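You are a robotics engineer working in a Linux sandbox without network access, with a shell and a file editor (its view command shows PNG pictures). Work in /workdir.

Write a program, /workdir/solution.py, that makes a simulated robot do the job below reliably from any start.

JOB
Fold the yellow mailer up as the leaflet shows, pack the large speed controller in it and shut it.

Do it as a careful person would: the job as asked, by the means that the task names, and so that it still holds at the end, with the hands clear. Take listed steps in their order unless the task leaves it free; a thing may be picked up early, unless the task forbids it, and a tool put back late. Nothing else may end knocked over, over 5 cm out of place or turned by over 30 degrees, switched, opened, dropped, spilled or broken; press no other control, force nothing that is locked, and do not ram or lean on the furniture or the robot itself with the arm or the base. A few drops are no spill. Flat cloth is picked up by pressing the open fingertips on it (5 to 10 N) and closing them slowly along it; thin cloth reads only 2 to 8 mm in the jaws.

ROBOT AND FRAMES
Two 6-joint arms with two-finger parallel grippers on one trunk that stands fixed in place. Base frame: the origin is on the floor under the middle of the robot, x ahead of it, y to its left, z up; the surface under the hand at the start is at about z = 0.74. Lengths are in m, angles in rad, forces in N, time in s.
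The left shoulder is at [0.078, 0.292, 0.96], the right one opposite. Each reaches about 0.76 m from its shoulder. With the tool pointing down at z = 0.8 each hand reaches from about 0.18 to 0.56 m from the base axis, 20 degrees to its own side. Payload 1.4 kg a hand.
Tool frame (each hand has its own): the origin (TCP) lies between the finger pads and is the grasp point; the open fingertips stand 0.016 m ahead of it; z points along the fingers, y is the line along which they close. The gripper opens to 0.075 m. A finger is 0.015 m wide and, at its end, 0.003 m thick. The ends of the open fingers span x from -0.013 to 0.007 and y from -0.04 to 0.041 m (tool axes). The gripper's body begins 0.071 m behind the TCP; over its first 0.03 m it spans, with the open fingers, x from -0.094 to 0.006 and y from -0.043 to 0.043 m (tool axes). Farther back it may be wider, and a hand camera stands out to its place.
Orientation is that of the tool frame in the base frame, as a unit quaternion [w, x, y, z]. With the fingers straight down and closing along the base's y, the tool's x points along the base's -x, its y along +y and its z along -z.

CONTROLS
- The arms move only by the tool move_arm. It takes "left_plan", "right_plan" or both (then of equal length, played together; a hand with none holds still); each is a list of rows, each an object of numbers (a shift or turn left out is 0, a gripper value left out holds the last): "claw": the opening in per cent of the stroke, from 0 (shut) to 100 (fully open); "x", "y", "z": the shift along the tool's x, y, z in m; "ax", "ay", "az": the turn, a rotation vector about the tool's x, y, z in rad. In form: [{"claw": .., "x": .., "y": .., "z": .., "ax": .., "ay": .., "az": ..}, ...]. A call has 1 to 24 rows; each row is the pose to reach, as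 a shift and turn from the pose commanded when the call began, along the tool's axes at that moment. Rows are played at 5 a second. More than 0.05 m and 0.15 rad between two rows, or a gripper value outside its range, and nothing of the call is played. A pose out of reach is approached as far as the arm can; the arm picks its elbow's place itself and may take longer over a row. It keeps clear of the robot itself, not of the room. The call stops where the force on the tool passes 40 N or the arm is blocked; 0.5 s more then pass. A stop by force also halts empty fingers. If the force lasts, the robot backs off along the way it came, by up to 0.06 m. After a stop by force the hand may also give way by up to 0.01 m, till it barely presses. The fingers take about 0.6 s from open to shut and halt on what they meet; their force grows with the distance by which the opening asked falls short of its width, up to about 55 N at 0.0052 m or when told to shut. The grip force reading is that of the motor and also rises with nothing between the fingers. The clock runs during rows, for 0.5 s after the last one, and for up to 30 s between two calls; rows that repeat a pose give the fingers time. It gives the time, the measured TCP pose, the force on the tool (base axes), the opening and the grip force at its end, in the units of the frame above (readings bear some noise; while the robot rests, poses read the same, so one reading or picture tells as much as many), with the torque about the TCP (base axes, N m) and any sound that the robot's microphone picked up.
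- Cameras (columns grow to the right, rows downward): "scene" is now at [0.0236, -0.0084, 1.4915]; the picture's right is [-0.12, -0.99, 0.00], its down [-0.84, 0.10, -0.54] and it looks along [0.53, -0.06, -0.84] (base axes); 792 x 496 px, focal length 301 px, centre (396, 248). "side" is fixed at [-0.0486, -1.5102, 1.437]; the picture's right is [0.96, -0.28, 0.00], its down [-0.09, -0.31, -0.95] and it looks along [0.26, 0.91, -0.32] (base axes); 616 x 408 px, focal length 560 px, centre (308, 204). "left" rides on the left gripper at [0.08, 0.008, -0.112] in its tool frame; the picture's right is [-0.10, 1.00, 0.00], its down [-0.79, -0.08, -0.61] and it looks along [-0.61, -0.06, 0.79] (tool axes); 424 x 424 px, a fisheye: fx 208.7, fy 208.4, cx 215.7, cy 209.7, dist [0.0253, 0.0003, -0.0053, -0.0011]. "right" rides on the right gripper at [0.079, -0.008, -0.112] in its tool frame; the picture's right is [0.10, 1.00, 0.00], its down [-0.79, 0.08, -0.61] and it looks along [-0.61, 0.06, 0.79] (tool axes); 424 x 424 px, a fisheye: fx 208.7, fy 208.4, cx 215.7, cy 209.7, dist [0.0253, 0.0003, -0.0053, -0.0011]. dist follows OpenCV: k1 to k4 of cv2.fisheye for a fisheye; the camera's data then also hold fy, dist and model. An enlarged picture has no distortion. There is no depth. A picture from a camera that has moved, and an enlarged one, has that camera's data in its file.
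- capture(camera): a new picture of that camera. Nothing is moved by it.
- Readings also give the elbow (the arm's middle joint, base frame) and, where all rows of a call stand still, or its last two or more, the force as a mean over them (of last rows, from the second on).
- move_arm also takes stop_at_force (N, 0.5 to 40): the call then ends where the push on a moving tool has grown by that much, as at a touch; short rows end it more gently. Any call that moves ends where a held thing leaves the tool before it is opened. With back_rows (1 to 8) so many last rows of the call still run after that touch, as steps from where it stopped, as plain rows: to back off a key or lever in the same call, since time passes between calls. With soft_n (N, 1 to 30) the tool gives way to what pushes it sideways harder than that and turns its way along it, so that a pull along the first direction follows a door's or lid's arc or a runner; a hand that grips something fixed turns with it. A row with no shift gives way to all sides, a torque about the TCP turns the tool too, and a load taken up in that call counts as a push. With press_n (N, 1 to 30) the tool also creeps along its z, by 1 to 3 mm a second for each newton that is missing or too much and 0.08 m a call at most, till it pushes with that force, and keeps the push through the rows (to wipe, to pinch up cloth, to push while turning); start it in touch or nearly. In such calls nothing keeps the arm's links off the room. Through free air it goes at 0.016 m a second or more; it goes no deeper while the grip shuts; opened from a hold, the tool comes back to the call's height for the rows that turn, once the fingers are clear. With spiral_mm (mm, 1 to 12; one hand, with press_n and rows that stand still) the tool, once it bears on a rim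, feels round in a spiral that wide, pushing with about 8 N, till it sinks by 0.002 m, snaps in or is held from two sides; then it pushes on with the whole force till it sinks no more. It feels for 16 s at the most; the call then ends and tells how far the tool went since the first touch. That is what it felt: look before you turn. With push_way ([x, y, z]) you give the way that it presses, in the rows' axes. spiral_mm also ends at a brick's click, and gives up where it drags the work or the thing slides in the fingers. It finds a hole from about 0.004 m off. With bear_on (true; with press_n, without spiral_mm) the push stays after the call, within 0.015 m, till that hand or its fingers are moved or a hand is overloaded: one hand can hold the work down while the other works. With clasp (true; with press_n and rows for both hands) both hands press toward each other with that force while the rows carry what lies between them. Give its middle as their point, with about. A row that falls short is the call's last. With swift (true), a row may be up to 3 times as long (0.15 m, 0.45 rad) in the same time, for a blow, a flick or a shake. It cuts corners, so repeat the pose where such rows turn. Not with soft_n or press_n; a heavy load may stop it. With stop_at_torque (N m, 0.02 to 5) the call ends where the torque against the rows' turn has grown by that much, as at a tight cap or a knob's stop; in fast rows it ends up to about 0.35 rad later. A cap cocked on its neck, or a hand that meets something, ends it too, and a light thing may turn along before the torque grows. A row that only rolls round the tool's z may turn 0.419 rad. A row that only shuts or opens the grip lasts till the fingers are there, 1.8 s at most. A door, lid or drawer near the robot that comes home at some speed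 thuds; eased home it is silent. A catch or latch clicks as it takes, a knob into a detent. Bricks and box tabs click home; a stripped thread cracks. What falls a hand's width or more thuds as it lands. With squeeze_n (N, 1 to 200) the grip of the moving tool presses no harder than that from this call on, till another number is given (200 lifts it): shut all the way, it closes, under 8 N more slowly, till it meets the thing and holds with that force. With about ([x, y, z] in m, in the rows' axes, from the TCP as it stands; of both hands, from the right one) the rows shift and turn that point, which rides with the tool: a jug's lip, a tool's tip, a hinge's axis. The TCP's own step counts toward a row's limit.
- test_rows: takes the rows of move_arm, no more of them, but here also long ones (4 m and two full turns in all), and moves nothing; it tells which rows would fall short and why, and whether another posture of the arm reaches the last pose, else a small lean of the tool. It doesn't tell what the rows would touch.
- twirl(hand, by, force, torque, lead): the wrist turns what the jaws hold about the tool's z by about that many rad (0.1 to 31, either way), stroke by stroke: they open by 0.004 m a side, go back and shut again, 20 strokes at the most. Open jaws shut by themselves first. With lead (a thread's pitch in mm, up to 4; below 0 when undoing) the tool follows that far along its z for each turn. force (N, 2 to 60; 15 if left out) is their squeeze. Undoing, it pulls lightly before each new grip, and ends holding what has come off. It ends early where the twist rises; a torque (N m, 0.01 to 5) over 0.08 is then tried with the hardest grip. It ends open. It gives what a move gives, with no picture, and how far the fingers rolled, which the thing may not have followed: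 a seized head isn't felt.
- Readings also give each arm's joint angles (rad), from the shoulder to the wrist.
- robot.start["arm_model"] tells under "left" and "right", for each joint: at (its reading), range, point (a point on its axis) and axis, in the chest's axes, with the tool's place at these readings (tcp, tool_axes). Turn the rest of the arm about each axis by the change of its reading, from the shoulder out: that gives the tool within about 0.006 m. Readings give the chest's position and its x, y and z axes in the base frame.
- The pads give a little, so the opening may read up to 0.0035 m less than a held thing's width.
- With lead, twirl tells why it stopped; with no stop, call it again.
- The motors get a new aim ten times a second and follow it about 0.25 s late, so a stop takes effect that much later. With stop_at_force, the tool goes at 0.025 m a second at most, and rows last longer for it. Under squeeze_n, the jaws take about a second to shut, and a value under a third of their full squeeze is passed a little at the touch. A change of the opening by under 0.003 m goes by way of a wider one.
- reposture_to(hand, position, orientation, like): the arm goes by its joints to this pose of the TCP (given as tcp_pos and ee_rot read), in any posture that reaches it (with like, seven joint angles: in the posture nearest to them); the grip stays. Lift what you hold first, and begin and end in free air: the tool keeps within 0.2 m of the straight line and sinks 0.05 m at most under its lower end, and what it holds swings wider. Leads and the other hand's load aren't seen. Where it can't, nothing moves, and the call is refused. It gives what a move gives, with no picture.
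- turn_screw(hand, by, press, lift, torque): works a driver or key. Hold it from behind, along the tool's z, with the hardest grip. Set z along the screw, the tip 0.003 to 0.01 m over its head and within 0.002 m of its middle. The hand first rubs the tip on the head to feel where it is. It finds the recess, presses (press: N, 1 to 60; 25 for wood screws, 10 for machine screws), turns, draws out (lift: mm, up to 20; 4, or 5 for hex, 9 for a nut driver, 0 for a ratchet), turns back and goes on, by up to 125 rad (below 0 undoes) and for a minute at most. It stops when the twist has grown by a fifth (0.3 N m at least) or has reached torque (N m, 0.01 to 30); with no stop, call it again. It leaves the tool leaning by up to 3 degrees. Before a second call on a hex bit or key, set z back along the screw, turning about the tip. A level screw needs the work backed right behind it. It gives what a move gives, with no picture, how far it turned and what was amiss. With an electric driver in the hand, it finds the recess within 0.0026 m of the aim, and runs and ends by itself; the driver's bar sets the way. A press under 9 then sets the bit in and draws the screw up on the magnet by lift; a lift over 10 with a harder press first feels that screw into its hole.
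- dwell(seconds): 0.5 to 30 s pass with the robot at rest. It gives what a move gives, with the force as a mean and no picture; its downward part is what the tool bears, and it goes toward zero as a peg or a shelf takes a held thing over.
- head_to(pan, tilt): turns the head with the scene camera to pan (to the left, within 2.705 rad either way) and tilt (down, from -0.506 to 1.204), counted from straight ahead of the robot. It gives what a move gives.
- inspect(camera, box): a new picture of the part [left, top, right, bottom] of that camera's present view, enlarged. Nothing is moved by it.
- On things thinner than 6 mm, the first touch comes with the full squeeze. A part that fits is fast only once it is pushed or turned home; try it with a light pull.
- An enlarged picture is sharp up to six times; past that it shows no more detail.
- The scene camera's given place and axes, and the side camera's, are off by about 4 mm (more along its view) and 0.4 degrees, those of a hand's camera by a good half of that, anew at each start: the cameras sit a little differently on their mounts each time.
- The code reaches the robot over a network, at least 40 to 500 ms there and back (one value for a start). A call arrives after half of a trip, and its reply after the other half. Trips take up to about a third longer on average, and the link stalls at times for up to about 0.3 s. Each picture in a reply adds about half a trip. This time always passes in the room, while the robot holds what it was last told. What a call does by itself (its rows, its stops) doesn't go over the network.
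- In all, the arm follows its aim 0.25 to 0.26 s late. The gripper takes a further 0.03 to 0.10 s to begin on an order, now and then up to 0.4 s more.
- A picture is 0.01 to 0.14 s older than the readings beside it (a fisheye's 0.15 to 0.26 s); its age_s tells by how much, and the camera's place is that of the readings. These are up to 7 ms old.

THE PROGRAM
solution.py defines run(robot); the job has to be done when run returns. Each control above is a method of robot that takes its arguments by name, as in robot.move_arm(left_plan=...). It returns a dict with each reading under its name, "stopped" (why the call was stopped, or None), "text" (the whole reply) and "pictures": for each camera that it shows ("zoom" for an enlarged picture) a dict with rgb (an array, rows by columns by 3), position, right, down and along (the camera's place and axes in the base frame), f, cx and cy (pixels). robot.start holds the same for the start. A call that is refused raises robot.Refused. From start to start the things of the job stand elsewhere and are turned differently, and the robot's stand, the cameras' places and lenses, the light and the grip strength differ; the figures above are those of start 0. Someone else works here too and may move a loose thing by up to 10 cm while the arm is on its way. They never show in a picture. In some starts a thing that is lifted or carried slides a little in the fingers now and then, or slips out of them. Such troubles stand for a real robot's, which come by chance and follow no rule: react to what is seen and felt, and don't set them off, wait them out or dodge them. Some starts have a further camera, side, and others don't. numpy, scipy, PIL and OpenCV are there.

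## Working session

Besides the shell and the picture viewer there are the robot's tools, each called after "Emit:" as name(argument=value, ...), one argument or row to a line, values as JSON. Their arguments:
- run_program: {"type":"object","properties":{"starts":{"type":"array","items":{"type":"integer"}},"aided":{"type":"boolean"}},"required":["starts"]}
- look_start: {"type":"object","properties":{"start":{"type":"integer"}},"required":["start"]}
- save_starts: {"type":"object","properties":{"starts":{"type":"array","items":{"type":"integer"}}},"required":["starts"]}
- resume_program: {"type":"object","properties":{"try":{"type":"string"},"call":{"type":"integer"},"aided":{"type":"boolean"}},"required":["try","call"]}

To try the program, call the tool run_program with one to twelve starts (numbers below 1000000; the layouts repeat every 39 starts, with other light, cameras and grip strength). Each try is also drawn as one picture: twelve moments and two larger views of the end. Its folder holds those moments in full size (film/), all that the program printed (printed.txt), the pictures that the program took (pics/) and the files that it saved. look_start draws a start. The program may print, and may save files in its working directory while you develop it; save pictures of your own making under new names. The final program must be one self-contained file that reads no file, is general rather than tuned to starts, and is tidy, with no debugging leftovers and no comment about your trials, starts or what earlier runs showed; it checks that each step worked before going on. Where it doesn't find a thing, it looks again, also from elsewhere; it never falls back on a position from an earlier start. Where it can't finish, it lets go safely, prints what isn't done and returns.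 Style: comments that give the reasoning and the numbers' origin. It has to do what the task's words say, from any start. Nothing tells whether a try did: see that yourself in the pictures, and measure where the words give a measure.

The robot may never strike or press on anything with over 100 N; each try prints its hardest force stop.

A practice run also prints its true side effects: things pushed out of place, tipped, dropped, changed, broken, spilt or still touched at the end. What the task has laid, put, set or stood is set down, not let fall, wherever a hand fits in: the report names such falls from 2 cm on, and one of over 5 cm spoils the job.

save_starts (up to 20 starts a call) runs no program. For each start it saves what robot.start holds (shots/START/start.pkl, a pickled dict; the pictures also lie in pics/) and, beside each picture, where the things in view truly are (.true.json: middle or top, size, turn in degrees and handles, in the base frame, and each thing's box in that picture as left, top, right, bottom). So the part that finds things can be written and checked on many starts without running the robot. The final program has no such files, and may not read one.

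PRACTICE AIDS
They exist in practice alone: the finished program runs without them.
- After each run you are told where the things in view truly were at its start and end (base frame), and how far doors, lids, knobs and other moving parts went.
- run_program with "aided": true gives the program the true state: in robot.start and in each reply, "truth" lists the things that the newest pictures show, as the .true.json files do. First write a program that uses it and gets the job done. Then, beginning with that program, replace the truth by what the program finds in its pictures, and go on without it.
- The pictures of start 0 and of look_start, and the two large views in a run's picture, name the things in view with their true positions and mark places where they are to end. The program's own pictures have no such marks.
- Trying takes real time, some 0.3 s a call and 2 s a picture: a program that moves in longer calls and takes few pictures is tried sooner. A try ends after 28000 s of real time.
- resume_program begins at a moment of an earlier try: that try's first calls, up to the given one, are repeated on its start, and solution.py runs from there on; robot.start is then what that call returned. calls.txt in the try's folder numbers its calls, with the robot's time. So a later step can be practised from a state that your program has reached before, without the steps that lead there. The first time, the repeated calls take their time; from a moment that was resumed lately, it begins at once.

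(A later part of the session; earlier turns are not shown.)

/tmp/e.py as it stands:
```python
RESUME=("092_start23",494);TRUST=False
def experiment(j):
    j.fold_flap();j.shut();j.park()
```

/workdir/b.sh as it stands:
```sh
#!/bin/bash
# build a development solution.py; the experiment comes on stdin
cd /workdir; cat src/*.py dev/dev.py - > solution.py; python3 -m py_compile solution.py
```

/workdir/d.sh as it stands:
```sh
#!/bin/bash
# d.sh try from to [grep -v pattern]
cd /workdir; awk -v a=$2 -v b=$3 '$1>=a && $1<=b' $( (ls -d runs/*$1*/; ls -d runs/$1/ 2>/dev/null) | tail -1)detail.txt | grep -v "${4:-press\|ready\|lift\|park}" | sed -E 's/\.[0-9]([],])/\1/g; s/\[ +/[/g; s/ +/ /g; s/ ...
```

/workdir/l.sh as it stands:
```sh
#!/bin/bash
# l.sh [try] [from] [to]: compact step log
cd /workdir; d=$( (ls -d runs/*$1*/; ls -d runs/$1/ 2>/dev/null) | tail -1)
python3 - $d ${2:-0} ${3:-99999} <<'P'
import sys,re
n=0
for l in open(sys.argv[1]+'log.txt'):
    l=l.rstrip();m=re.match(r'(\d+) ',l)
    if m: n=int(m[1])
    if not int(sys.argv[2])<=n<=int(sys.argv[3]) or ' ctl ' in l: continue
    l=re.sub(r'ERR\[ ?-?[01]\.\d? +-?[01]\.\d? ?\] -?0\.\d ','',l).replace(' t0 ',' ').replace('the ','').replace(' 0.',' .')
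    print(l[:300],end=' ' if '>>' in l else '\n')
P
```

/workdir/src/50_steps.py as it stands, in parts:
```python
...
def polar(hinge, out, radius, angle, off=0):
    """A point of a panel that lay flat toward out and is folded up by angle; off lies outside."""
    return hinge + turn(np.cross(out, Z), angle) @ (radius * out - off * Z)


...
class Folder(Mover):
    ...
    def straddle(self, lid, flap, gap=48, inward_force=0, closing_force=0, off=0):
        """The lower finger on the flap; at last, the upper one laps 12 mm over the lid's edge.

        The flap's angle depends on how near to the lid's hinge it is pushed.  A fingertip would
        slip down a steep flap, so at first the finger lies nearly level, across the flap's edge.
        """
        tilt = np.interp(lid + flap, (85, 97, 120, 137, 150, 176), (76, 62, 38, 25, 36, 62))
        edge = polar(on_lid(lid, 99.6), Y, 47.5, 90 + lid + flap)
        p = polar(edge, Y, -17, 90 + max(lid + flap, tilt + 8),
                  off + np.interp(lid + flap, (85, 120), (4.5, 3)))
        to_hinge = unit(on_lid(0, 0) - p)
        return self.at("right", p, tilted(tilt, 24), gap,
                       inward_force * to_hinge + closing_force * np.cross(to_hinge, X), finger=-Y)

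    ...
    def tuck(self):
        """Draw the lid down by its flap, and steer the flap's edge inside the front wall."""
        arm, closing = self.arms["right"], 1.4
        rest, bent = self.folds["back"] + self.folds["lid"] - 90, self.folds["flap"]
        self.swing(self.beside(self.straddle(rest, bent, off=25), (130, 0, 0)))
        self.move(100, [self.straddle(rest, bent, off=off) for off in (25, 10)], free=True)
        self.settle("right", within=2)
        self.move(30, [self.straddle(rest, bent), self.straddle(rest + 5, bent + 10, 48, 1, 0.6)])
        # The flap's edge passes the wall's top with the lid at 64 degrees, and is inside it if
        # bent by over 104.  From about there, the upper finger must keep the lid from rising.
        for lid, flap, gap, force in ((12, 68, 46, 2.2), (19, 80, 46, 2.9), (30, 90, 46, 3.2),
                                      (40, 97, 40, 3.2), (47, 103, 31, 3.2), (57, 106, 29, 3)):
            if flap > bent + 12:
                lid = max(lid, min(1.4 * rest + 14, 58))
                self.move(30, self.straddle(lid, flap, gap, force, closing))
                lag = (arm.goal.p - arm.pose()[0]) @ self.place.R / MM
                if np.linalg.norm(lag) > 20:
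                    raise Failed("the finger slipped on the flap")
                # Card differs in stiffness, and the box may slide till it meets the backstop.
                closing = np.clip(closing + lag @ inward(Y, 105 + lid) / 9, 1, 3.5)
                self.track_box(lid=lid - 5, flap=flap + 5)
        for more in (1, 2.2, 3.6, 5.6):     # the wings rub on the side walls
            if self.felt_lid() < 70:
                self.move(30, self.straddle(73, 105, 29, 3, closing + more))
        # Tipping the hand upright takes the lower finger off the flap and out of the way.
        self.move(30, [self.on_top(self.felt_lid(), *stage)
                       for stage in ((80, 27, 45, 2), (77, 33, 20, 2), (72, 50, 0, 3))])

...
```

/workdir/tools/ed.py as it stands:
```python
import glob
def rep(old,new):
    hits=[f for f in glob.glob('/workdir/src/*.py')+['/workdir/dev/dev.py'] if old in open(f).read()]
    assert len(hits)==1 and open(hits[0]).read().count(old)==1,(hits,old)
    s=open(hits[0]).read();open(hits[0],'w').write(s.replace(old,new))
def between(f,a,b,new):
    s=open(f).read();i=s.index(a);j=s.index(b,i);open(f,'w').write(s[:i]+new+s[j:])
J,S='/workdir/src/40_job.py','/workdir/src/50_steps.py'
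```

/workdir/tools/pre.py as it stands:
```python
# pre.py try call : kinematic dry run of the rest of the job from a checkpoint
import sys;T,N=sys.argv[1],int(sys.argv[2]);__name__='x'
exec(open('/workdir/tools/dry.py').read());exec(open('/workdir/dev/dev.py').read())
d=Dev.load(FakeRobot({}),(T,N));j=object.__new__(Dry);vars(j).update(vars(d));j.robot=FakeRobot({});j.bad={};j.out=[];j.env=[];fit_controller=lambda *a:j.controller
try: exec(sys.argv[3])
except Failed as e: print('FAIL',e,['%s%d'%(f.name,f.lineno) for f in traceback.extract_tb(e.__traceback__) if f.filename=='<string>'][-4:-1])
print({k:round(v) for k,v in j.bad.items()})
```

```bash
cd /workdir; ./l.sh 095 494 560 | cut -c1-150; ./d.sh 095 500 550 'press\|ready\|lift\|park\|backstop' | cut -c1-110
```

```text
494 >> fold tuck flap   !! 501 ['stopped in row 8 (right hand): held thing']
516 see t1265 .391 .066 -83.8 F=90 B=88 flap=45 lO=89 lT=87 lI=93 lfe=87 lbe=89 lw=95 rO=89 rT=83 rI=96 rfe=85 rbe=88 rw=96 t0
516 >> shut lid   TROUBLE ['step'] Failed('finger slipped on flap')
538 seen_lid None {}
541 see t1320 .389 .067 -83.0 lid=9 flap=59 t0
541 >> shut lid   TROUBLE ['step'] Failed('finger slipped on flap')
500 step839 lag[-1 0 -2] m[3,-3,1] flap=4.4 lid=2.5
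503 step842 lag[-4 0 0] R[-18,61,154]f[1,-2,3]w4 g2 m[4,-2,2] 4 t0 flap=86 lid=-2.6
505 step844 lag[2 5 -2] R[-12,61,156]f[0,-1,-3]w12 m[4,-1,1] 4 t0 flap=48 lid=-0.8
507 step846 lag[0 4 0] R[-15,13,208]f[-3,4,-1]w25 m[4,-1,1] 4 t0 
508 step847 lag[3 6 1] R[118,-14,209]f[-2,2,-1]w25 m[4,-1,1] 4 t0 
520 tuck886 lag[0 1 8] m[2,-5,1] 
521 tuck887 lag[-1 -2 5] m[2,-5,1] 
522 tuck888 lag[-1 -2 3] m[2,-5,1] 
523 tuck888 lag[-1 -1 0] m[2,-5,1] 
524 tuck889 lag[-1 1 4] R[-15,30,209]f[-1,2,1]w48 m[2,-5,1] flap=56 lid=2.8
525 tuck896 lag[-1 -1 0] R[-16,5,185]f[0,1,4]w45 m[2,-5,1] B=88 flap=79 lid=9
527 tuck896 lag[0 -2 0] R[-15,-1,167]f[-1,-1,0]w45 m[2,-7,1] B=91 flap=92 lid=11
529 tuck896 lag[1 9 7] R[-14,0,149]f[2,-2,3]w46 m[2,-7,1] flap=103 lid=16 rfe=89
531 tuck896 lag[0 19 24] R[-15,1,143]f[5,-5,8]w41 g1 m[2,-7,1] flap=107 lid=14
533 back_off123 lag[0 2 3] R[22,-39,215]f[-2,2,0]w61 m[2,-7,1] flap=61 lid=3.8
534 back_off123 lag[0 1 0] L[-77,60,60]f[1,0,-2] m[2,-8,1] 1 t0 
536 seen_lid915 lag[3 1 1] L[-132,-14,46]f[-1,-3,1]w75 m[2,-8,1] 1 t0 
548 tuck886 lag[0 0 4] m[2,-4,1] 
549 tuck887 lag[1 0 2] R[-14,18,209]f[0,1,2]w48 m[2,-4,1] 
550 tuck889 lag[0 2 1] R[-15,8,185]f[0,1,4]w48 m[2,-4,1] flap=75 lid=8
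```

```bash
cd /workdir; PYTHONPATH=tools python3 - <<'E'
from ed import *
rep('(85, 97, 120, 137, 150, 176), (76, 62, 38, 25, 36, 62))','(82, 100, 117, 135, 176), (76, 42, 12, 21, 62))')
rep('''        p = polar(edge, Y, -17, 90 + max(lid + flap, tilt + 8),
                  off + np.interp(lid + flap, (85, 120), (4.5, 3)))
''','''        lap, thick = (np.interp(lid + flap, (90, 135), mm) for mm in ((22, 17.5), (4.5, 3)))
        p = polar(edge, Y, -lap, 90 + max(lid + flap, tilt + 8), thick + off)
''')
rep('self.straddle(rest + 5, bent + 10, 48, 1, 0.6)','self.straddle(rest + 2, bent + 10, 48, 1, 0.5)')
between(S,'        for lid, flap, gap, force in ((12, 68','            if flap > bent + 12:','''        for lid, flap, gap, force in ((7, 72, 48, 2), (12, 86, 48, 2.8), (22, 94, 48, 3.2),
                                      (37, 98, 39, 3.2), (47, 103, 31, 3.2), (57, 106, 29, 3)):
''')
E
./b.sh < /tmp/e.py; python3 tools/pre.py 092_start23 494 'j.fold_flap();j.shut()'
```

```text
{}
```

Emit:
resume_program(
  try="092_start23",
  call=494,
  aided=true,
)

```text
start 23: the program ran to its end; ended at 1371 s after 59 calls; force stops 0; side effects: none; picture: runs/096_start23/film.png
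truly, at the start (base frame, m): yellow mailer middle [0.326, 0.329, 0.741], turned -105.0 degrees; large speed controller middle [0.286, -0.036, 0.758], turned -164.0 degrees; yellow mailer inside top [0.33, 0.328, 0.743], turned -105.0 degrees; yellow mailer right inner wall middle [0.281, 0.166, 0.741], turned to -0.0 degrees (shut 90.0, open 0.0); yellow mailer right wall top middle [0.289, 0.194, 0.741], turned to -0.0 degrees (shut 90.0, open 0.0); yellow mailer right outer wall middle [0.297, 0.223, 0.741], turned to -0.0 degrees (shut 90.0, open 0.0); yellow mailer front wall middle [0.251, 0.349, 0.741], turned to 0.0 degrees (shut 90.0, open 0.0); yellow mailer right back ear middle [0.373, 0.21, 0.741], turned to 0.0 degrees (shut 90.0, open 0.0); yellow mailer right front ear middle [0.225, 0.251, 0.741], turned to -0.0 degrees (shut 90.0, open 0.0); yellow mailer left front ear middle [0.279, 0.448, 0.741], turned to -0.0 degrees (shut 90.0, open 0.0); yellow mailer left outer wall middle [0.355, 0.435, 0.741], turned to -0.0 degrees (shut 90.0, open 0.0); yellow mailer back wall middle [0.401, 0.308, 0.741], turned to -0.0 degrees (shut 90.0, open 0.0); yellow mailer left wall top middle [0.363, 0.463, 0.741], turned to -0.0 degrees (shut 90.0, open 0.0); orange plug middle [0.267, -0.199, 0.746], turned 0.0 degrees; yellow mailer right lid wing middle [0.451, 0.2, 0.741], turned to 0.0 degrees (shut 90.0, open 0.0); red plug middle [0.212, -0.201, 0.746], turned 0.0 degrees
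truly, at the end (base frame, m): yellow mailer middle [0.39, 0.064, 0.741], turned -84.0 degrees; large speed controller middle [0.393, 0.06, 0.761], turned 98.0 degrees; orange plug middle [0.267, -0.431, 0.746], turned 180.0 degrees; blue plug middle [0.322, -0.431, 0.746], turned 180.0 degrees; orange lead middle [0.27, -0.315, 0.743]; red plug middle [0.212, -0.429, 0.746], turned 180.0 degrees; blue lead middle [0.325, -0.315, 0.743]; red lead middle [0.215, -0.315, 0.743]; orange plug middle [0.267, -0.199, 0.746], turned 0.0 degrees; blue plug middle [0.322, -0.199, 0.746], turned 0.0 degrees; red plug middle [0.212, -0.201, 0.746], turned 0.0 degrees; yellow mailer left wall top middle [0.381, 0.144, 0.795], turned to 86.0 degrees (shut 90.0, open 0.0); yellow mailer left front ear middle [0.352, 0.141, 0.767], turned to 89.4 degrees (shut 90.0, open 0.0); yellow mailer left outer wall middle [0.381, 0.147, 0.768], turned to 89.5 degrees (shut 90.0, open 0.0); yellow mailer left inner wall middle [0.382, 0.14, 0.769], turned to 93.2 degrees (shut 90.0, open 0.0); yellow mailer left lid wing middle [0.383, 0.134, 0.773], turned to 94.6 degrees (shut 90.0, open 0.0)
truly, parts that move: yellow mailer right inner wall turns from 90 (shut) to 0 (open) degrees: -0 at the start, -0 to 93.1 on the way, 93 at the end; yellow mailer right wall top turns from 90 (shut) to 0 (open) degrees: -0 at the start, -0 to 86.2 on the way, 86.2 at the end; yellow mailer right outer wall turns from 90 (shut) to 0 (open) degrees: -0 at the start, -0 to 89.5 on the way, 89.5 at the end; yellow mailer front wall turns from 90 (shut) to 0 (open) degrees: 0 at the start, 0 to 91.3 on the way, 89 at the end; yellow mailer right back ear turns from 90 (shut) to 0 (open) degrees: 0 at the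 start, 0 to 0 on the way, 0 at the end; yellow mailer right front ear turns from 90 (shut) to 0 (open) degrees: -0 at the start, -0 to 89.4 on the way, 89.4 at the end; yellow mailer left front ear turns from 90 (shut) to 0 (open) degrees: -0 at the start, -0 to 89.4 on the way, 89.4 at the end; yellow mailer left outer wall turns from 90 (shut) to 0 (open) degrees: -0 at the start, -0 to 89.5 on the way, 89.5 at the end
```

```bash
cd /workdir; ./l.sh 096 517 560 | cut -c1-150; ./d.sh 096 522 550 'press\|ready\|lift\|park\|backstop' | cut -c1-110
```

```text
551 seen_lid 89 {}
552 see t1366 .394 .067 -83.7 B=92 lid=92 flap=89 rfe:85/89
DONE
522 tuck886 lag[0 1 8] m[2,-4,1] 
523 tuck887 lag[-3 -4 1] m[2,-4,1] 
524 tuck888 lag[-2 -1 1] m[2,-4,1] 
525 tuck888 lag[-2 -1 1] m[2,-4,1] 
526 tuck888 lag[-1 -1 1] m[2,-4,1] 
527 tuck889 lag[0 3 4] R[-14,43,210]f[0,2,3]w48 m[2,-4,1] flap=55 lid=1.2
528 tuck896 lag[0 3 4] R[-15,16,186]f[0,1,4]w48 m[2,-4,1] B=89 flap=77 lid=9
530 tuck896 lag[1 -1 2] R[-14,19,171]f[4,-3,4]w48 m[2,-6,1] B=90 flap=88 lid=11
532 tuck896 lag[1 0 2] R[-13,11,145]f[3,-5,3]w48 m[2,-6,1] B=92 flap=96 lid=20
534 tuck896 lag[1 -1 1] R[-14,-14,122]f[-3,1,4]w39 m[2,-5,1] flap=102 lid=37
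536 tuck896 lag[1 1 0] R[-13,-25,106]f[-3,0,2]w31 m[3,-2,1] -1 t0 flap=104 lid=47
538 tuck896 lag[0 5 4] R[-14,-29,96]f[-1,0,3]w29 g1 m[3,1,1] -1 t0 flap=106 lid=55
540 tuck905 lag[-1 2 5] R[-16,-38,71]f[-1,-2,6]w29 m[3,-2,1] -1 t0 lid=71
541 tuck907 lag[7 -2 -6] R[-8,-42,74]f[4,-5,0]w50 m[3,-2,1] flap=102 lid=76
542 step934 lag[8 6 -1] R[-7,-45,59]f[3,-5,9]w70 m[3,-2,1] F=89 flap=88 lid=91
545 step937 lag[0 2 3] R[115,-79,112]f[-2,3,0]w70 m[3,-2,1] 
549 seen_lid915 lag[1 -1 1] L[-134,-15,45]f[-1,-2,1]w75 m[2,-3,1] 
```

```bash
cd /workdir; PYTHONPATH=tools python3 - <<'E'
from ed import *
rep('(47, 103, 31, 3.2), (57, 106, 29, 3)','(47, 104, 31, 3.2), (57, 108, 29, 3)')
rep('self.straddle(73, 105, 29','self.straddle(73, 106, 29')
E
./b.sh < /tmp/full.py; cat /tmp/full.py
```

```text
TRUST=False
def experiment(j): j.do_job()
```

Emit:
run_program(
  starts=[0,8,44,46,48,51,55,70,75,40,42,66],
  aided=true,
)

```text
start 0: the program ran to its end; ended at 898 s after 335 calls; force stops 2, the hardest at 40 N; side effects: return box right side is still touched; return box right inner is still touched; return box front is still touched; picture: runs/097_start0/film.png
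truly, at the start (base frame, m): yellow mailer middle [0.349, 0.117, 0.741], turned -29.0 degrees; large speed controller middle [0.391, -0.152, 0.758], turned 13.0 degrees; yellow mailer inside top [0.351, 0.121, 0.743], turned -29.0 degrees; orange lead middle [0.27, -0.465, 0.743]; orange plug middle [0.267, -0.348, 0.746], turned 0.0 degrees; blue lead middle [0.325, -0.465, 0.743]; blue plug middle [0.322, -0.348, 0.746], turned 0.0 degrees; red lead middle [0.215, -0.465, 0.743]; red plug middle [0.212, -0.351, 0.746], turned 0.0 degrees; yellow mailer left outer wall middle [0.253, 0.171, 0.741], turned to -0.0 degrees (shut 90.0, open 0.0); yellow mailer left back ear middle [0.298, 0.234, 0.741], turned to 0.0 degrees (shut 90.0, open 0.0); yellow mailer left wall top middle [0.227, 0.186, 0.741], turned to -0.0 degrees (shut 90.0, open 0.0); yellow mailer left inner wall middle [0.202, 0.2, 0.741], turned to -0.0 degrees (shut 90.0, open 0.0); yellow mailer left front ear middle [0.223, 0.101, 0.741], turned to -0.0 degrees (shut 90.0, open 0.0); yellow mailer back wall middle [0.388, 0.185, 0.741], turned to -0.0 degrees (shut 90.0, open 0.0); orange plug middle [0.267, -0.581, 0.746], turned -180.0 degrees
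truly, at the end (base frame, m): yellow mailer middle [0.302, -0.391, 0.957], turned -89.0 degrees; large speed controller middle [0.574, -0.084, 0.758], turned 11.0 degrees; yellow mailer inside top [0.306, -0.39, 0.957], turned -89.0 degrees; yellow mailer right front ear middle [0.285, -0.471, 0.997], turned to 89.8 degrees (shut 90.0, open 0.0); yellow mailer right outer wall middle [0.315, -0.474, 0.981], turned to 90.4 degrees (shut 90.0, open 0.0); yellow mailer right inner wall middle [0.316, -0.467, 0.985], turned to 118.4 degrees (shut 90.0, open 0.0); yellow mailer right wall top middle [0.327, -0.47, 1.006], turned to 61.2 degrees (shut 90.0, open 0.0); yellow mailer right back ear middle [0.346, -0.47, 0.968], turned to 89.8 degrees (shut 90.0, open 0.0); yellow mailer front wall middle [0.263, -0.391, 1.005], turned to 80.5 degrees (shut 90.0, open 0.0); yellow mailer back wall middle [0.363, -0.39, 0.957], turned to 80.5 degrees (shut 90.0, open 0.0); yellow mailer right lid wing middle [0.409, -0.48, 1.019], turned to 1.3 degrees (shut 90.0, open 0.0); yellow mailer lid middle [0.408, -0.389, 1.019], turned to -0.3 degrees (shut 90.0, open 0.0); yellow mailer left front ear middle [0.282, -0.309, 0.998], turned to 84.5 degrees (shut 90.0, open 0.0); yellow mailer left back ear middle [0.343, -0.309, 0.969], turned to 86.2 degrees (shut 90.0, open 0.0); yellow mailer left outer wall middle [0.296, -0.282, 0.95], turned to -18.8 degrees (shut 90.0, open 0.0); yellow mailer tuck flap middle [0.451, -0.388, 1.077], turned to -1.3 degrees (shut 90.0, open 0.0)
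truly, parts that move: yellow mailer left outer wall turns from 90 (shut) to 0 (open) degrees: -0 at the start, -18.8 to 0.7 on the way, -18.8 at the end; yellow mailer left back ear turns from 90 (shut) to 0 (open) degrees: 0 at the start, -6.9 to 152 on the way, 86.2 at the end; yellow mailer left wall top turns from 90 (shut) to 0 (open) degrees: -0 at the start, -2.9 to 8.5 on the way, -1 at the end; yellow mailer left inner wall turns from 90 (shut) to 0 (open) degrees: -0 at the start, -0 to 26.6 on the way, 6.4 at the end; yellow mailer left front ear turns from 90 (shut) to 0 (open) degrees: -0 at the start, -25.8 to 149.2 on the way, 84.5 at the end; yellow mailer back wall turns from 90 (shut) to 0 (open) degrees: -0 at the start, -0 to 139.3 on the way, 80.5 at the end; yellow mailer left lid wing turns from 90 (shut) to 0 (open) degrees: 0 at the start, 0 to 4.9 on the way, 0.7 at the end; yellow mailer tuck flap turns from 90 (shut) to 0 (open) degrees: -0 at the start, -4.8 to -0 on the way, -1.3 at the end

start 8: the program ran to its end; ended at 1332 s after 522 calls; force stops 0; side effects: none; picture: runs/097_start8/film.png
truly, at the start (base frame, m): yellow mailer middle [0.416, 0.102, 0.741], turned 126.0 degrees; large speed controller middle [0.479, -0.162, 0.758], turned 62.0 degrees; yellow mailer inside top [0.412, 0.1, 0.743], turned 126.0 degrees; yellow mailer right outer wall middle [0.351, 0.192, 0.741], turned to -0.0 degrees (shut 90.0, open 0.0); yellow mailer right wall top middle [0.334, 0.216, 0.741], turned to -0.0 degrees (shut 90.0, open 0.0); blue lead middle [0.325, -0.465, 0.743]; yellow mailer right inner wall middle [0.317, 0.239, 0.741], turned to -0.0 degrees (shut 90.0, open 0.0); yellow mailer right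 back ear middle [0.294, 0.141, 0.741], turned to 0.0 degrees (shut 90.0, open 0.0); blue plug middle [0.322, -0.581, 0.746], turned 180.0 degrees; yellow mailer right front ear middle [0.418, 0.23, 0.741], turned to -0.0 degrees (shut 90.0, open 0.0); orange lead middle [0.27, -0.465, 0.743]; orange plug middle [0.267, -0.581, 0.746], turned 180.0 degrees; red lead middle [0.215, -0.465, 0.743]; yellow mailer back wall middle [0.352, 0.057, 0.741], turned to -0.0 degrees (shut 90.0, open 0.0); yellow mailer front wall middle [0.479, 0.147, 0.741], turned to 0.0 degrees (shut 90.0, open 0.0); red plug middle [0.212, -0.579, 0.746], turned 180.0 degrees
truly, at the end (base frame, m): yellow mailer middle [0.387, 0.064, 0.741], turned -82.0 degrees; large speed controller middle [0.391, 0.064, 0.761], turned 8.0 degrees; yellow mailer inside top [0.391, 0.065, 0.743], turned -82.0 degrees; orange plug middle [0.267, -0.349, 0.746], turned 0.0 degrees; blue plug middle [0.322, -0.349, 0.746], turned 0.0 degrees; red plug middle [0.212, -0.351, 0.746], turned 0.0 degrees; orange lead middle [0.27, -0.465, 0.743]; blue lead middle [0.325, -0.465, 0.743]; red lead middle [0.215, -0.465, 0.743]; yellow mailer left lid wing middle [0.399, 0.136, 0.84], turned to 95.6 degrees (shut 90.0, open 0.0); yellow mailer left wall top middle [0.372, 0.177, 0.787], turned to 52.6 degrees (shut 90.0, open 0.0); yellow mailer left inner wall middle [0.375, 0.151, 0.794], turned to 66.5 degrees (shut 90.0, open 0.0); orange plug middle [0.267, -0.581, 0.746], turned 180.0 degrees; blue plug middle [0.322, -0.581, 0.746], turned 180.0 degrees; red plug middle [0.212, -0.579, 0.746], turned 180.0 degrees; yellow mailer tuck flap middle [0.395, 0.065, 0.895], turned to 72.7 degrees (shut 90.0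, open 0.0)
truly, parts that move: yellow mailer right outer wall turns from 90 (shut) to 0 (open) degrees: -0 at the start, -1.6 to 90.5 on the way, 89.5 at the end; yellow mailer right wall top turns from 90 (shut) to 0 (open) degrees: -0 at the start, -3.7 to 99.3 on the way, 85.4 at the end; yellow mailer right inner wall turns from 90 (shut) to 0 (open) degrees: -0 at the start, -0 to 109.5 on the way, 93.8 at the end; yellow mailer right back ear turns from 90 (shut) to 0 (open) degrees: 0 at the start, -50.3 to 153.8 on the way, 89.4 at the end; yellow mailer right front ear turns from 90 (shut) to 0 (open) degrees: -0 at the start, -40.5 to 156 on the way, 89.4 at the end; yellow mailer back wall turns from 90 (shut) to 0 (open) degrees: -0 at the start, -0 to 154.2 on the way, 91.5 at the end; yellow mailer front wall turns from 90 (shut) to 0 (open) degrees: 0 at the start, 0 to 149.9 on the way, 88.6 at the end; yellow mailer left outer wall turns from 90 (shut) to 0 (open) degrees: -0 at the start, -1.3 to 90.5 on the way, 52.7 at the end

start 44: the program ran to its end; ended at 1318 s after 574 calls; force stops 0; side effects: none; picture: runs/097_start44/film.png
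truly, at the start (base frame, m): yellow mailer middle [0.3, 0.037, 0.741], turned -80.0 degrees; large speed controller middle [0.527, -0.154, 0.758], turned 86.0 degrees; yellow mailer inside top [0.304, 0.038, 0.743], turned -80.0 degrees; red lead middle [0.265, -0.415, 0.743]; yellow mailer left outer wall middle [0.281, 0.146, 0.741], turned to -0.0 degrees (shut 90.0, open 0.0); red plug middle [0.262, -0.529, 0.746], turned -180.0 degrees; yellow mailer left wall top middle [0.276, 0.175, 0.741], turned to -0.0 degrees (shut 90.0, open 0.0); yellow mailer left back ear middle [0.358, 0.151, 0.741], turned to 0.0 degrees (shut 90.0, open 0.0); orange lead middle [0.32, -0.415, 0.743]; yellow mailer left inner wall middle [0.271, 0.204, 0.741], turned to -0.0 degrees (shut 90.0, open 0.0); orange plug middle [0.317, -0.531, 0.746], turned -180.0 degrees; yellow mailer left front ear middle [0.207, 0.125, 0.741], turned to -0.0 degrees (shut 90.0, open 0.0); blue lead middle [0.375, -0.415, 0.743]; blue plug middle [0.372, -0.531, 0.746], turned -180.0 degrees; yellow mailer back wall middle [0.377, 0.051, 0.741], turned to -0.0 degrees (shut 90.0, open 0.0); yellow mailer left lid wing middle [0.437, 0.154, 0.741], turned to 0.0 degrees (shut 90.0, open 0.0)
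truly, at the end (base frame, m): yellow mailer middle [0.418, 0.049, 0.741], turned -75.0 degrees; large speed controller middle [0.427, 0.048, 0.761], turned 107.0 degrees; yellow mailer inside top [0.421, 0.05, 0.743], turned -75.0 degrees; yellow mailer right wall top middle [0.438, -0.029, 0.795], turned to 85.2 degrees (shut 90.0, open 0.0); blue plug middle [0.372, -0.298, 0.746], turned 0.0 degrees; yellow mailer left wall top middle [0.397, 0.126, 0.795], turned to 85.6 degrees (shut 90.0, open 0.0); yellow mailer right lid wing middle [0.436, -0.02, 0.81], turned to 93.6 degrees (shut 90.0, open 0.0); yellow mailer left lid wing middle [0.399, 0.117, 0.81], turned to 93.2 degrees (shut 90.0, open 0.0); yellow mailer right front ear middle [0.411, -0.036, 0.766], turned to 89.4 degrees (shut 90.0, open 0.0); yellow mailer right outer wall middle [0.439, -0.032, 0.768], turned to 89.5 degrees (shut 90.0, open 0.0); yellow mailer left outer wall middle [0.396, 0.129, 0.768], turned to 89.5 degrees (shut 90.0, open 0.0); yellow mailer left front ear middle [0.369, 0.119, 0.766], turned to 89.4 degrees (shut 90.0, open 0.0); yellow mailer right inner wall middle [0.437, -0.025, 0.769], turned to 94.0 degrees (shut 90.0, open 0.0); yellow mailer left inner wall middle [0.398, 0.123, 0.769], turned to 93.6 degrees (shut 90.0, open 0.0); yellow mailer left back ear middle [0.425, 0.134, 0.767], turned to 89.4 degrees (shut 90.0, open 0.0); yellow mailer right back ear middle [0.467, -0.021, 0.767], turned to 89.4 degrees (shut 90.0, open 0.0)
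truly, parts that move: yellow mailer left outer wall turns from 90 (shut) to 0 (open) degrees: -0 at the start, -1.5 to 90.4 on the way, 89.5 at the end; yellow mailer left wall top turns from 90 (shut) to 0 (open) degrees: -0 at the start, -3 to 99.3 on the way, 85.6 at the end; yellow mailer left back ear turns from 90 (shut) to 0 (open) degrees: 0 at the start, -22.3 to 155.4 on the way, 89.4 at the end; yellow mailer left inner wall turns from 90 (shut) to 0 (open) degrees: -0 at the start, -0.1 to 108.1 on the way, 93.6 at the end; yellow mailer left front ear turns from 90 (shut) to 0 (open) degrees: -0 at the start, -29.7 to 153.9 on the way, 89.4 at the end; yellow mailer back wall turns from 90 (shut) to 0 (open) degrees: -0 at the start, -0 to 146 on the way, 90 at the end; yellow mailer left lid wing turns from 90 (shut) to 0 (open) degrees: 0 at the start, 0 to 166.4 on the way, 93.2 at the end; yellow mailer lid turns from 90 (shut) to 0 (open) degrees: -0 at the start, -4.5 to 86.6 on the way, 52.9 at the end

start 46: the program ran to its end; ended at 1390 s after 635 calls; force stops 0; side effects: none; picture: runs/097_start46/film.png
truly, at the start (base frame, m): yellow mailer middle [0.386, 0.234, 0.741], turned 4.0 degrees; large speed controller middle [0.467, -0.082, 0.758], turned -104.0 degrees; yellow mailer inside top [0.385, 0.238, 0.743], turned 4.0 degrees; blue plug middle [0.372, -0.431, 0.746], turned 180.0 degrees; yellow mailer left back ear middle [0.279, 0.303, 0.741], turned to 0.0 degrees (shut 90.0, open 0.0); orange plug middle [0.317, -0.431, 0.746], turned 180.0 degrees; yellow mailer left lid wing middle [0.285, 0.383, 0.741], turned to 0.0 degrees (shut 90.0, open 0.0); yellow mailer left outer wall middle [0.276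, 0.227, 0.741], turned to -0.0 degrees (shut 90.0, open 0.0); yellow mailer back wall middle [0.381, 0.312, 0.741], turned to -0.0 degrees (shut 90.0, open 0.0); blue lead middle [0.375, -0.315, 0.743]; yellow mailer left wall top middle [0.246, 0.225, 0.741], turned to -0.0 degrees (shut 90.0, open 0.0); yellow mailer lid middle [0.376, 0.388, 0.741], turned to -0.0 degrees (shut 90.0, open 0.0); yellow mailer left inner wall middle [0.217, 0.223, 0.741], turned to -0.0 degrees (shut 90.0, open 0.0); orange lead middle [0.32, -0.315, 0.743]; red plug middle [0.262, -0.429, 0.746], turned 180.0 degrees; red lead middle [0.265, -0.315, 0.743]
truly, at the end (base frame, m): yellow mailer middle [0.411, 0.054, 0.741], turned -69.0 degrees; large speed controller middle [0.42, 0.054, 0.761], turned -156.0 degrees; yellow mailer inside top [0.415, 0.055, 0.743], turned -69.0 degrees; blue plug middle [0.372, -0.199, 0.746], turned 0.0 degrees; yellow mailer right wall top middle [0.44, -0.021, 0.795], turned to 86.1 degrees (shut 90.0, open 0.0); yellow mailer right lid wing middle [0.434, -0.013, 0.809], turned to 94.1 degrees (shut 90.0, open 0.0); yellow mailer left wall top middle [0.382, 0.129, 0.795], turned to 86.1 degrees (shut 90.0, open 0.0); yellow mailer left lid wing middle [0.384, 0.119, 0.809], turned to 93.7 degrees (shut 90.0, open 0.0); yellow mailer right front ear middle [0.413, -0.031, 0.766], turned to 89.4 degrees (shut 90.0, open 0.0); yellow mailer right outer wall middle [0.441, -0.024, 0.768], turned to 89.5 degrees (shut 90.0, open 0.0); orange plug middle [0.317, -0.199, 0.746], turned 0.0 degrees; yellow mailer left outer wall middle [0.381, 0.132, 0.768], turned to 89.5 degrees (shut 90.0, open 0.0); yellow mailer right inner wall middle [0.438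, -0.017, 0.769], turned to 93.1 degrees (shut 90.0, open 0.0); yellow mailer left front ear middle [0.355, 0.119, 0.766], turned to 89.4 degrees (shut 90.0, open 0.0); yellow mailer left inner wall middle [0.383, 0.125, 0.769], turned to 93.1 degrees (shut 90.0, open 0.0); yellow mailer right back ear middle [0.466, -0.011, 0.766], turned to 89.4 degrees (shut 90.0, open 0.0)
truly, parts that move: yellow mailer left back ear turns from 90 (shut) to 0 (open) degrees: 0 at the start, -26.4 to 151.7 on the way, 89.4 at the end; yellow mailer left lid wing turns from 90 (shut) to 0 (open) degrees: 0 at the start, 0 to 166.9 on the way, 93.7 at the end; yellow mailer left outer wall turns from 90 (shut) to 0 (open) degrees: -0 at the start, -1.3 to 90.4 on the way, 89.5 at the end; yellow mailer back wall turns from 90 (shut) to 0 (open) degrees: -0 at the start, -0 to 147.5 on the way, 91.2 at the end; yellow mailer left wall top turns from 90 (shut) to 0 (open) degrees: -0 at the start, -2.9 to 98.7 on the way, 86.1 at the end; yellow mailer lid turns from 90 (shut) to 0 (open) degrees: -0 at the start, -5.7 to 86.8 on the way, 53.1 at the end; yellow mailer left inner wall turns from 90 (shut) to 0 (open) degrees: -0 at the start, -0.1 to 108.2 on the way, 93.1 at the end; yellow mailer tuck flap turns from 90 (shut) to 0 (open) degrees: -0 at the start, -5.7 to 90.2 on the way, 50.6 at the end

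start 48: the program ran to its end; ended at 1488 s after 629 calls; force stops 0; side effects: none; picture: runs/097_start48/film.png
truly, at the start (base frame, m): yellow mailer middle [0.369, 0.153, 0.741], turned -103.0 degrees; large speed controller middle [0.403, -0.091, 0.758], turned 120.0 degrees; yellow mailer inside top [0.373, 0.152, 0.743], turned -103.0 degrees; orange plug middle [0.367, -0.481, 0.746], turned -180.0 degrees; blue plug middle [0.422, -0.481, 0.746], turned -180.0 degrees; red plug middle [0.312, -0.479, 0.746], turned -180.0 degrees; orange lead middle [0.37, -0.365, 0.743]; red lead middle [0.315, -0.365, 0.743]; blue lead middle [0.425, -0.365, 0.743]; yellow mailer front wall middle [0.293, 0.171, 0.741], turned to 0.0 degrees (shut 90.0, open 0.0); yellow mailer right front ear middle [0.271, 0.071, 0.741], turned to -0.0 degrees (shut 90.0, open 0.0); yellow mailer left front ear middle [0.318, 0.27, 0.741], turned to -0.0 degrees (shut 90.0, open 0.0); yellow mailer right outer wall middle [0.343, 0.046, 0.741], turned to -0.0 degrees (shut 90.0, open 0.0); yellow mailer left outer wall middle [0.394, 0.26, 0.741], turned to -0.0 degrees (shut 90.0, open 0.0); orange plug middle [0.367, -0.248, 0.746], turned 0.0 degrees; yellow mailer right wall top middle [0.337, 0.017, 0.741], turned to -0.0 degrees (shut 90.0, open 0.0)
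truly, at the end (base frame, m): yellow mailer middle [0.407, 0.05, 0.741], turned -77.0 degrees; large speed controller middle [0.416, 0.051, 0.761], turned 102.0 degrees; yellow mailer inside top [0.411, 0.051, 0.743], turned -77.0 degrees; blue plug middle [0.422, -0.248, 0.746], turned 0.0 degrees; orange plug middle [0.367, -0.248, 0.746], turned 0.0 degrees; yellow mailer right wall top middle [0.426, -0.028, 0.795], turned to 86.8 degrees (shut 90.0, open 0.0); yellow mailer right lid wing middle [0.422, -0.02, 0.808], turned to 93.9 degrees (shut 90.0, open 0.0); red plug middle [0.312, -0.251, 0.746], turned 0.0 degrees; yellow mailer right outer wall middle [0.427, -0.031, 0.768], turned to 89.5 degrees (shut 90.0, open 0.0); yellow mailer left wall top middle [0.389, 0.128, 0.795], turned to 86.3 degrees (shut 90.0, open 0.0); yellow mailer left lid wing middle [0.389, 0.118, 0.808], turned to 93.5 degrees (shut 90.0, open 0.0); yellow mailer right inner wall middle [0.425, -0.025, 0.769], turned to 92.4 degrees (shut 90.0, open 0.0); yellow mailer left outer wall middle [0.388, 0.131, 0.768], turned to 89.5 degrees (shut 90.0, open 0.0); yellow mailer right back ear middle [0.454, -0.022, 0.766], turned to 89.4 degrees (shut 90.0, open 0.0); yellow mailer left front ear middle [0.361, 0.121, 0.766], turned to 89.4 degrees (shut 90.0, open 0.0); yellow mailer left inner wall middle [0.39, 0.124, 0.769], turned to 92.9 degrees (shut 90.0, open 0.0)
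truly, parts that move: yellow mailer front wall turns from 90 (shut) to 0 (open) degrees: 0 at the start, 0 to 146.9 on the way, 91.4 at the end; yellow mailer right front ear turns from 90 (shut) to 0 (open) degrees: -0 at the start, -27.9 to 150.1 on the way, 89.4 at the end; yellow mailer left front ear turns from 90 (shut) to 0 (open) degrees: -0 at the start, -27.9 to 153.4 on the way, 89.4 at the end; yellow mailer right outer wall turns from 90 (shut) to 0 (open) degrees: -0 at the start, -1.5 to 90.4 on the way, 89.5 at the end; yellow mailer left outer wall turns from 90 (shut) to 0 (open) degrees: -0 at the start, -1.2 to 90.5 on the way, 89.5 at the end; yellow mailer right wall top turns from 90 (shut) to 0 (open) degrees: -0 at the start, -3.7 to 99 on the way, 86.8 at the end; yellow mailer left inner wall turns from 90 (shut) to 0 (open) degrees: -0 at the start, -0.1 to 95.3 on the way, 92.9 at the end; yellow mailer left wall top turns from 90 (shut) to 0 (open) degrees: -0 at the start, -2.7 to 99.2 on the way, 86.3 at the end

start 51: the program ran to its end; ended at 1193 s after 522 calls; force stops 0; side effects: none; picture: runs/097_start51/film.png
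truly, at the start (base frame, m): yellow mailer middle [0.383, 0.34, 0.741], turned -114.0 degrees; large speed controller middle [0.47, -0.037, 0.758], turned -162.0 degrees; yellow mailer inside top [0.387, 0.338, 0.743], turned -114.0 degrees; orange lead middle [0.32, -0.315, 0.743]; red lead middle [0.265, -0.315, 0.743]; blue lead middle [0.375, -0.315, 0.743]; orange plug middle [0.317, -0.431, 0.746], turned -180.0 degrees; red plug middle [0.262, -0.429, 0.746], turned -180.0 degrees; blue plug middle [0.372, -0.431, 0.746], turned -180.0 degrees; yellow mailer front wall middle [0.312, 0.371, 0.741], turned to 0.0 degrees (shut 90.0, open 0.0); orange plug middle [0.317, -0.198, 0.746], turned 0.0 degrees; red plug middle [0.262, -0.201, 0.746], turned 0.0 degrees; blue plug middle [0.372, -0.198, 0.746], turned 0.0 degrees; yellow mailer left front ear middle [0.355, 0.464, 0.741], turned to -0.0 degrees (shut 90.0, open 0.0); yellow mailer right front ear middle [0.271, 0.278, 0.741], turned to -0.0 degrees (shut 90.0, open 0.0); yellow mailer left outer wall middle [0.428, 0.44, 0.741], turned to -0.0 degrees (shut 90.0, open 0.0)
truly, at the end (base frame, m): yellow mailer middle [0.401, 0.069, 0.741], turned -83.0 degrees; large speed controller middle [0.407, 0.064, 0.761], turned -173.0 degrees; yellow mailer inside top [0.405, 0.07, 0.743], turned -83.0 degrees; red plug middle [0.262, -0.429, 0.746], turned -180.0 degrees; orange plug middle [0.317, -0.431, 0.746], turned -180.0 degrees; red lead middle [0.265, -0.315, 0.743]; orange lead middle [0.32, -0.315, 0.743]; blue plug middle [0.372, -0.431, 0.746], turned -180.0 degrees; blue lead middle [0.375, -0.315, 0.743]; red plug middle [0.262, -0.201, 0.746], turned 0.0 degrees; orange plug middle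 [0.317, -0.198, 0.746], turned 0.0 degrees; blue plug middle [0.372, -0.198, 0.746], turned 0.0 degrees; yellow mailer left wall top middle [0.392, 0.149, 0.795], turned to 85.7 degrees (shut 90.0, open 0.0); yellow mailer left front ear middle [0.363, 0.145, 0.767], turned to 89.4 degrees (shut 90.0, open 0.0); yellow mailer left outer wall middle [0.392, 0.152, 0.768], turned to 89.5 degrees (shut 90.0, open 0.0); yellow mailer left inner wall middle [0.393, 0.145, 0.769], turned to 93.5 degrees (shut 90.0, open 0.0)
truly, parts that move: yellow mailer front wall turns from 90 (shut) to 0 (open) degrees: 0 at the start, 0 to 147.6 on the way, 89.1 at the end; yellow mailer left front ear turns from 90 (shut) to 0 (open) degrees: -0 at the start, -30.8 to 154.1 on the way, 89.4 at the end; yellow mailer right front ear turns from 90 (shut) to 0 (open) degrees: -0 at the start, -30.8 to 150.2 on the way, 89.4 at the end; yellow mailer left outer wall turns from 90 (shut) to 0 (open) degrees: -0 at the start, -1.2 to 90.1 on the way, 89.5 at the end; yellow mailer right outer wall turns from 90 (shut) to 0 (open) degrees: -0 at the start, -1.5 to 90.4 on the way, 89.5 at the end; yellow mailer right wall top turns from 90 (shut) to 0 (open) degrees: -0 at the start, -3.6 to 99 on the way, 85.9 at the end; yellow mailer right back ear turns from 90 (shut) to 0 (open) degrees: 0 at the start, -42.3 to 154.9 on the way, 89.4 at the end; yellow mailer back wall turns from 90 (shut) to 0 (open) degrees: -0 at the start, -0 to 152.2 on the way, 91.3 at the end

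start 55: the program ran to its end; ended at 1508 s after 579 calls; force stops 0; side effects: none; picture: runs/097_start55/film.png
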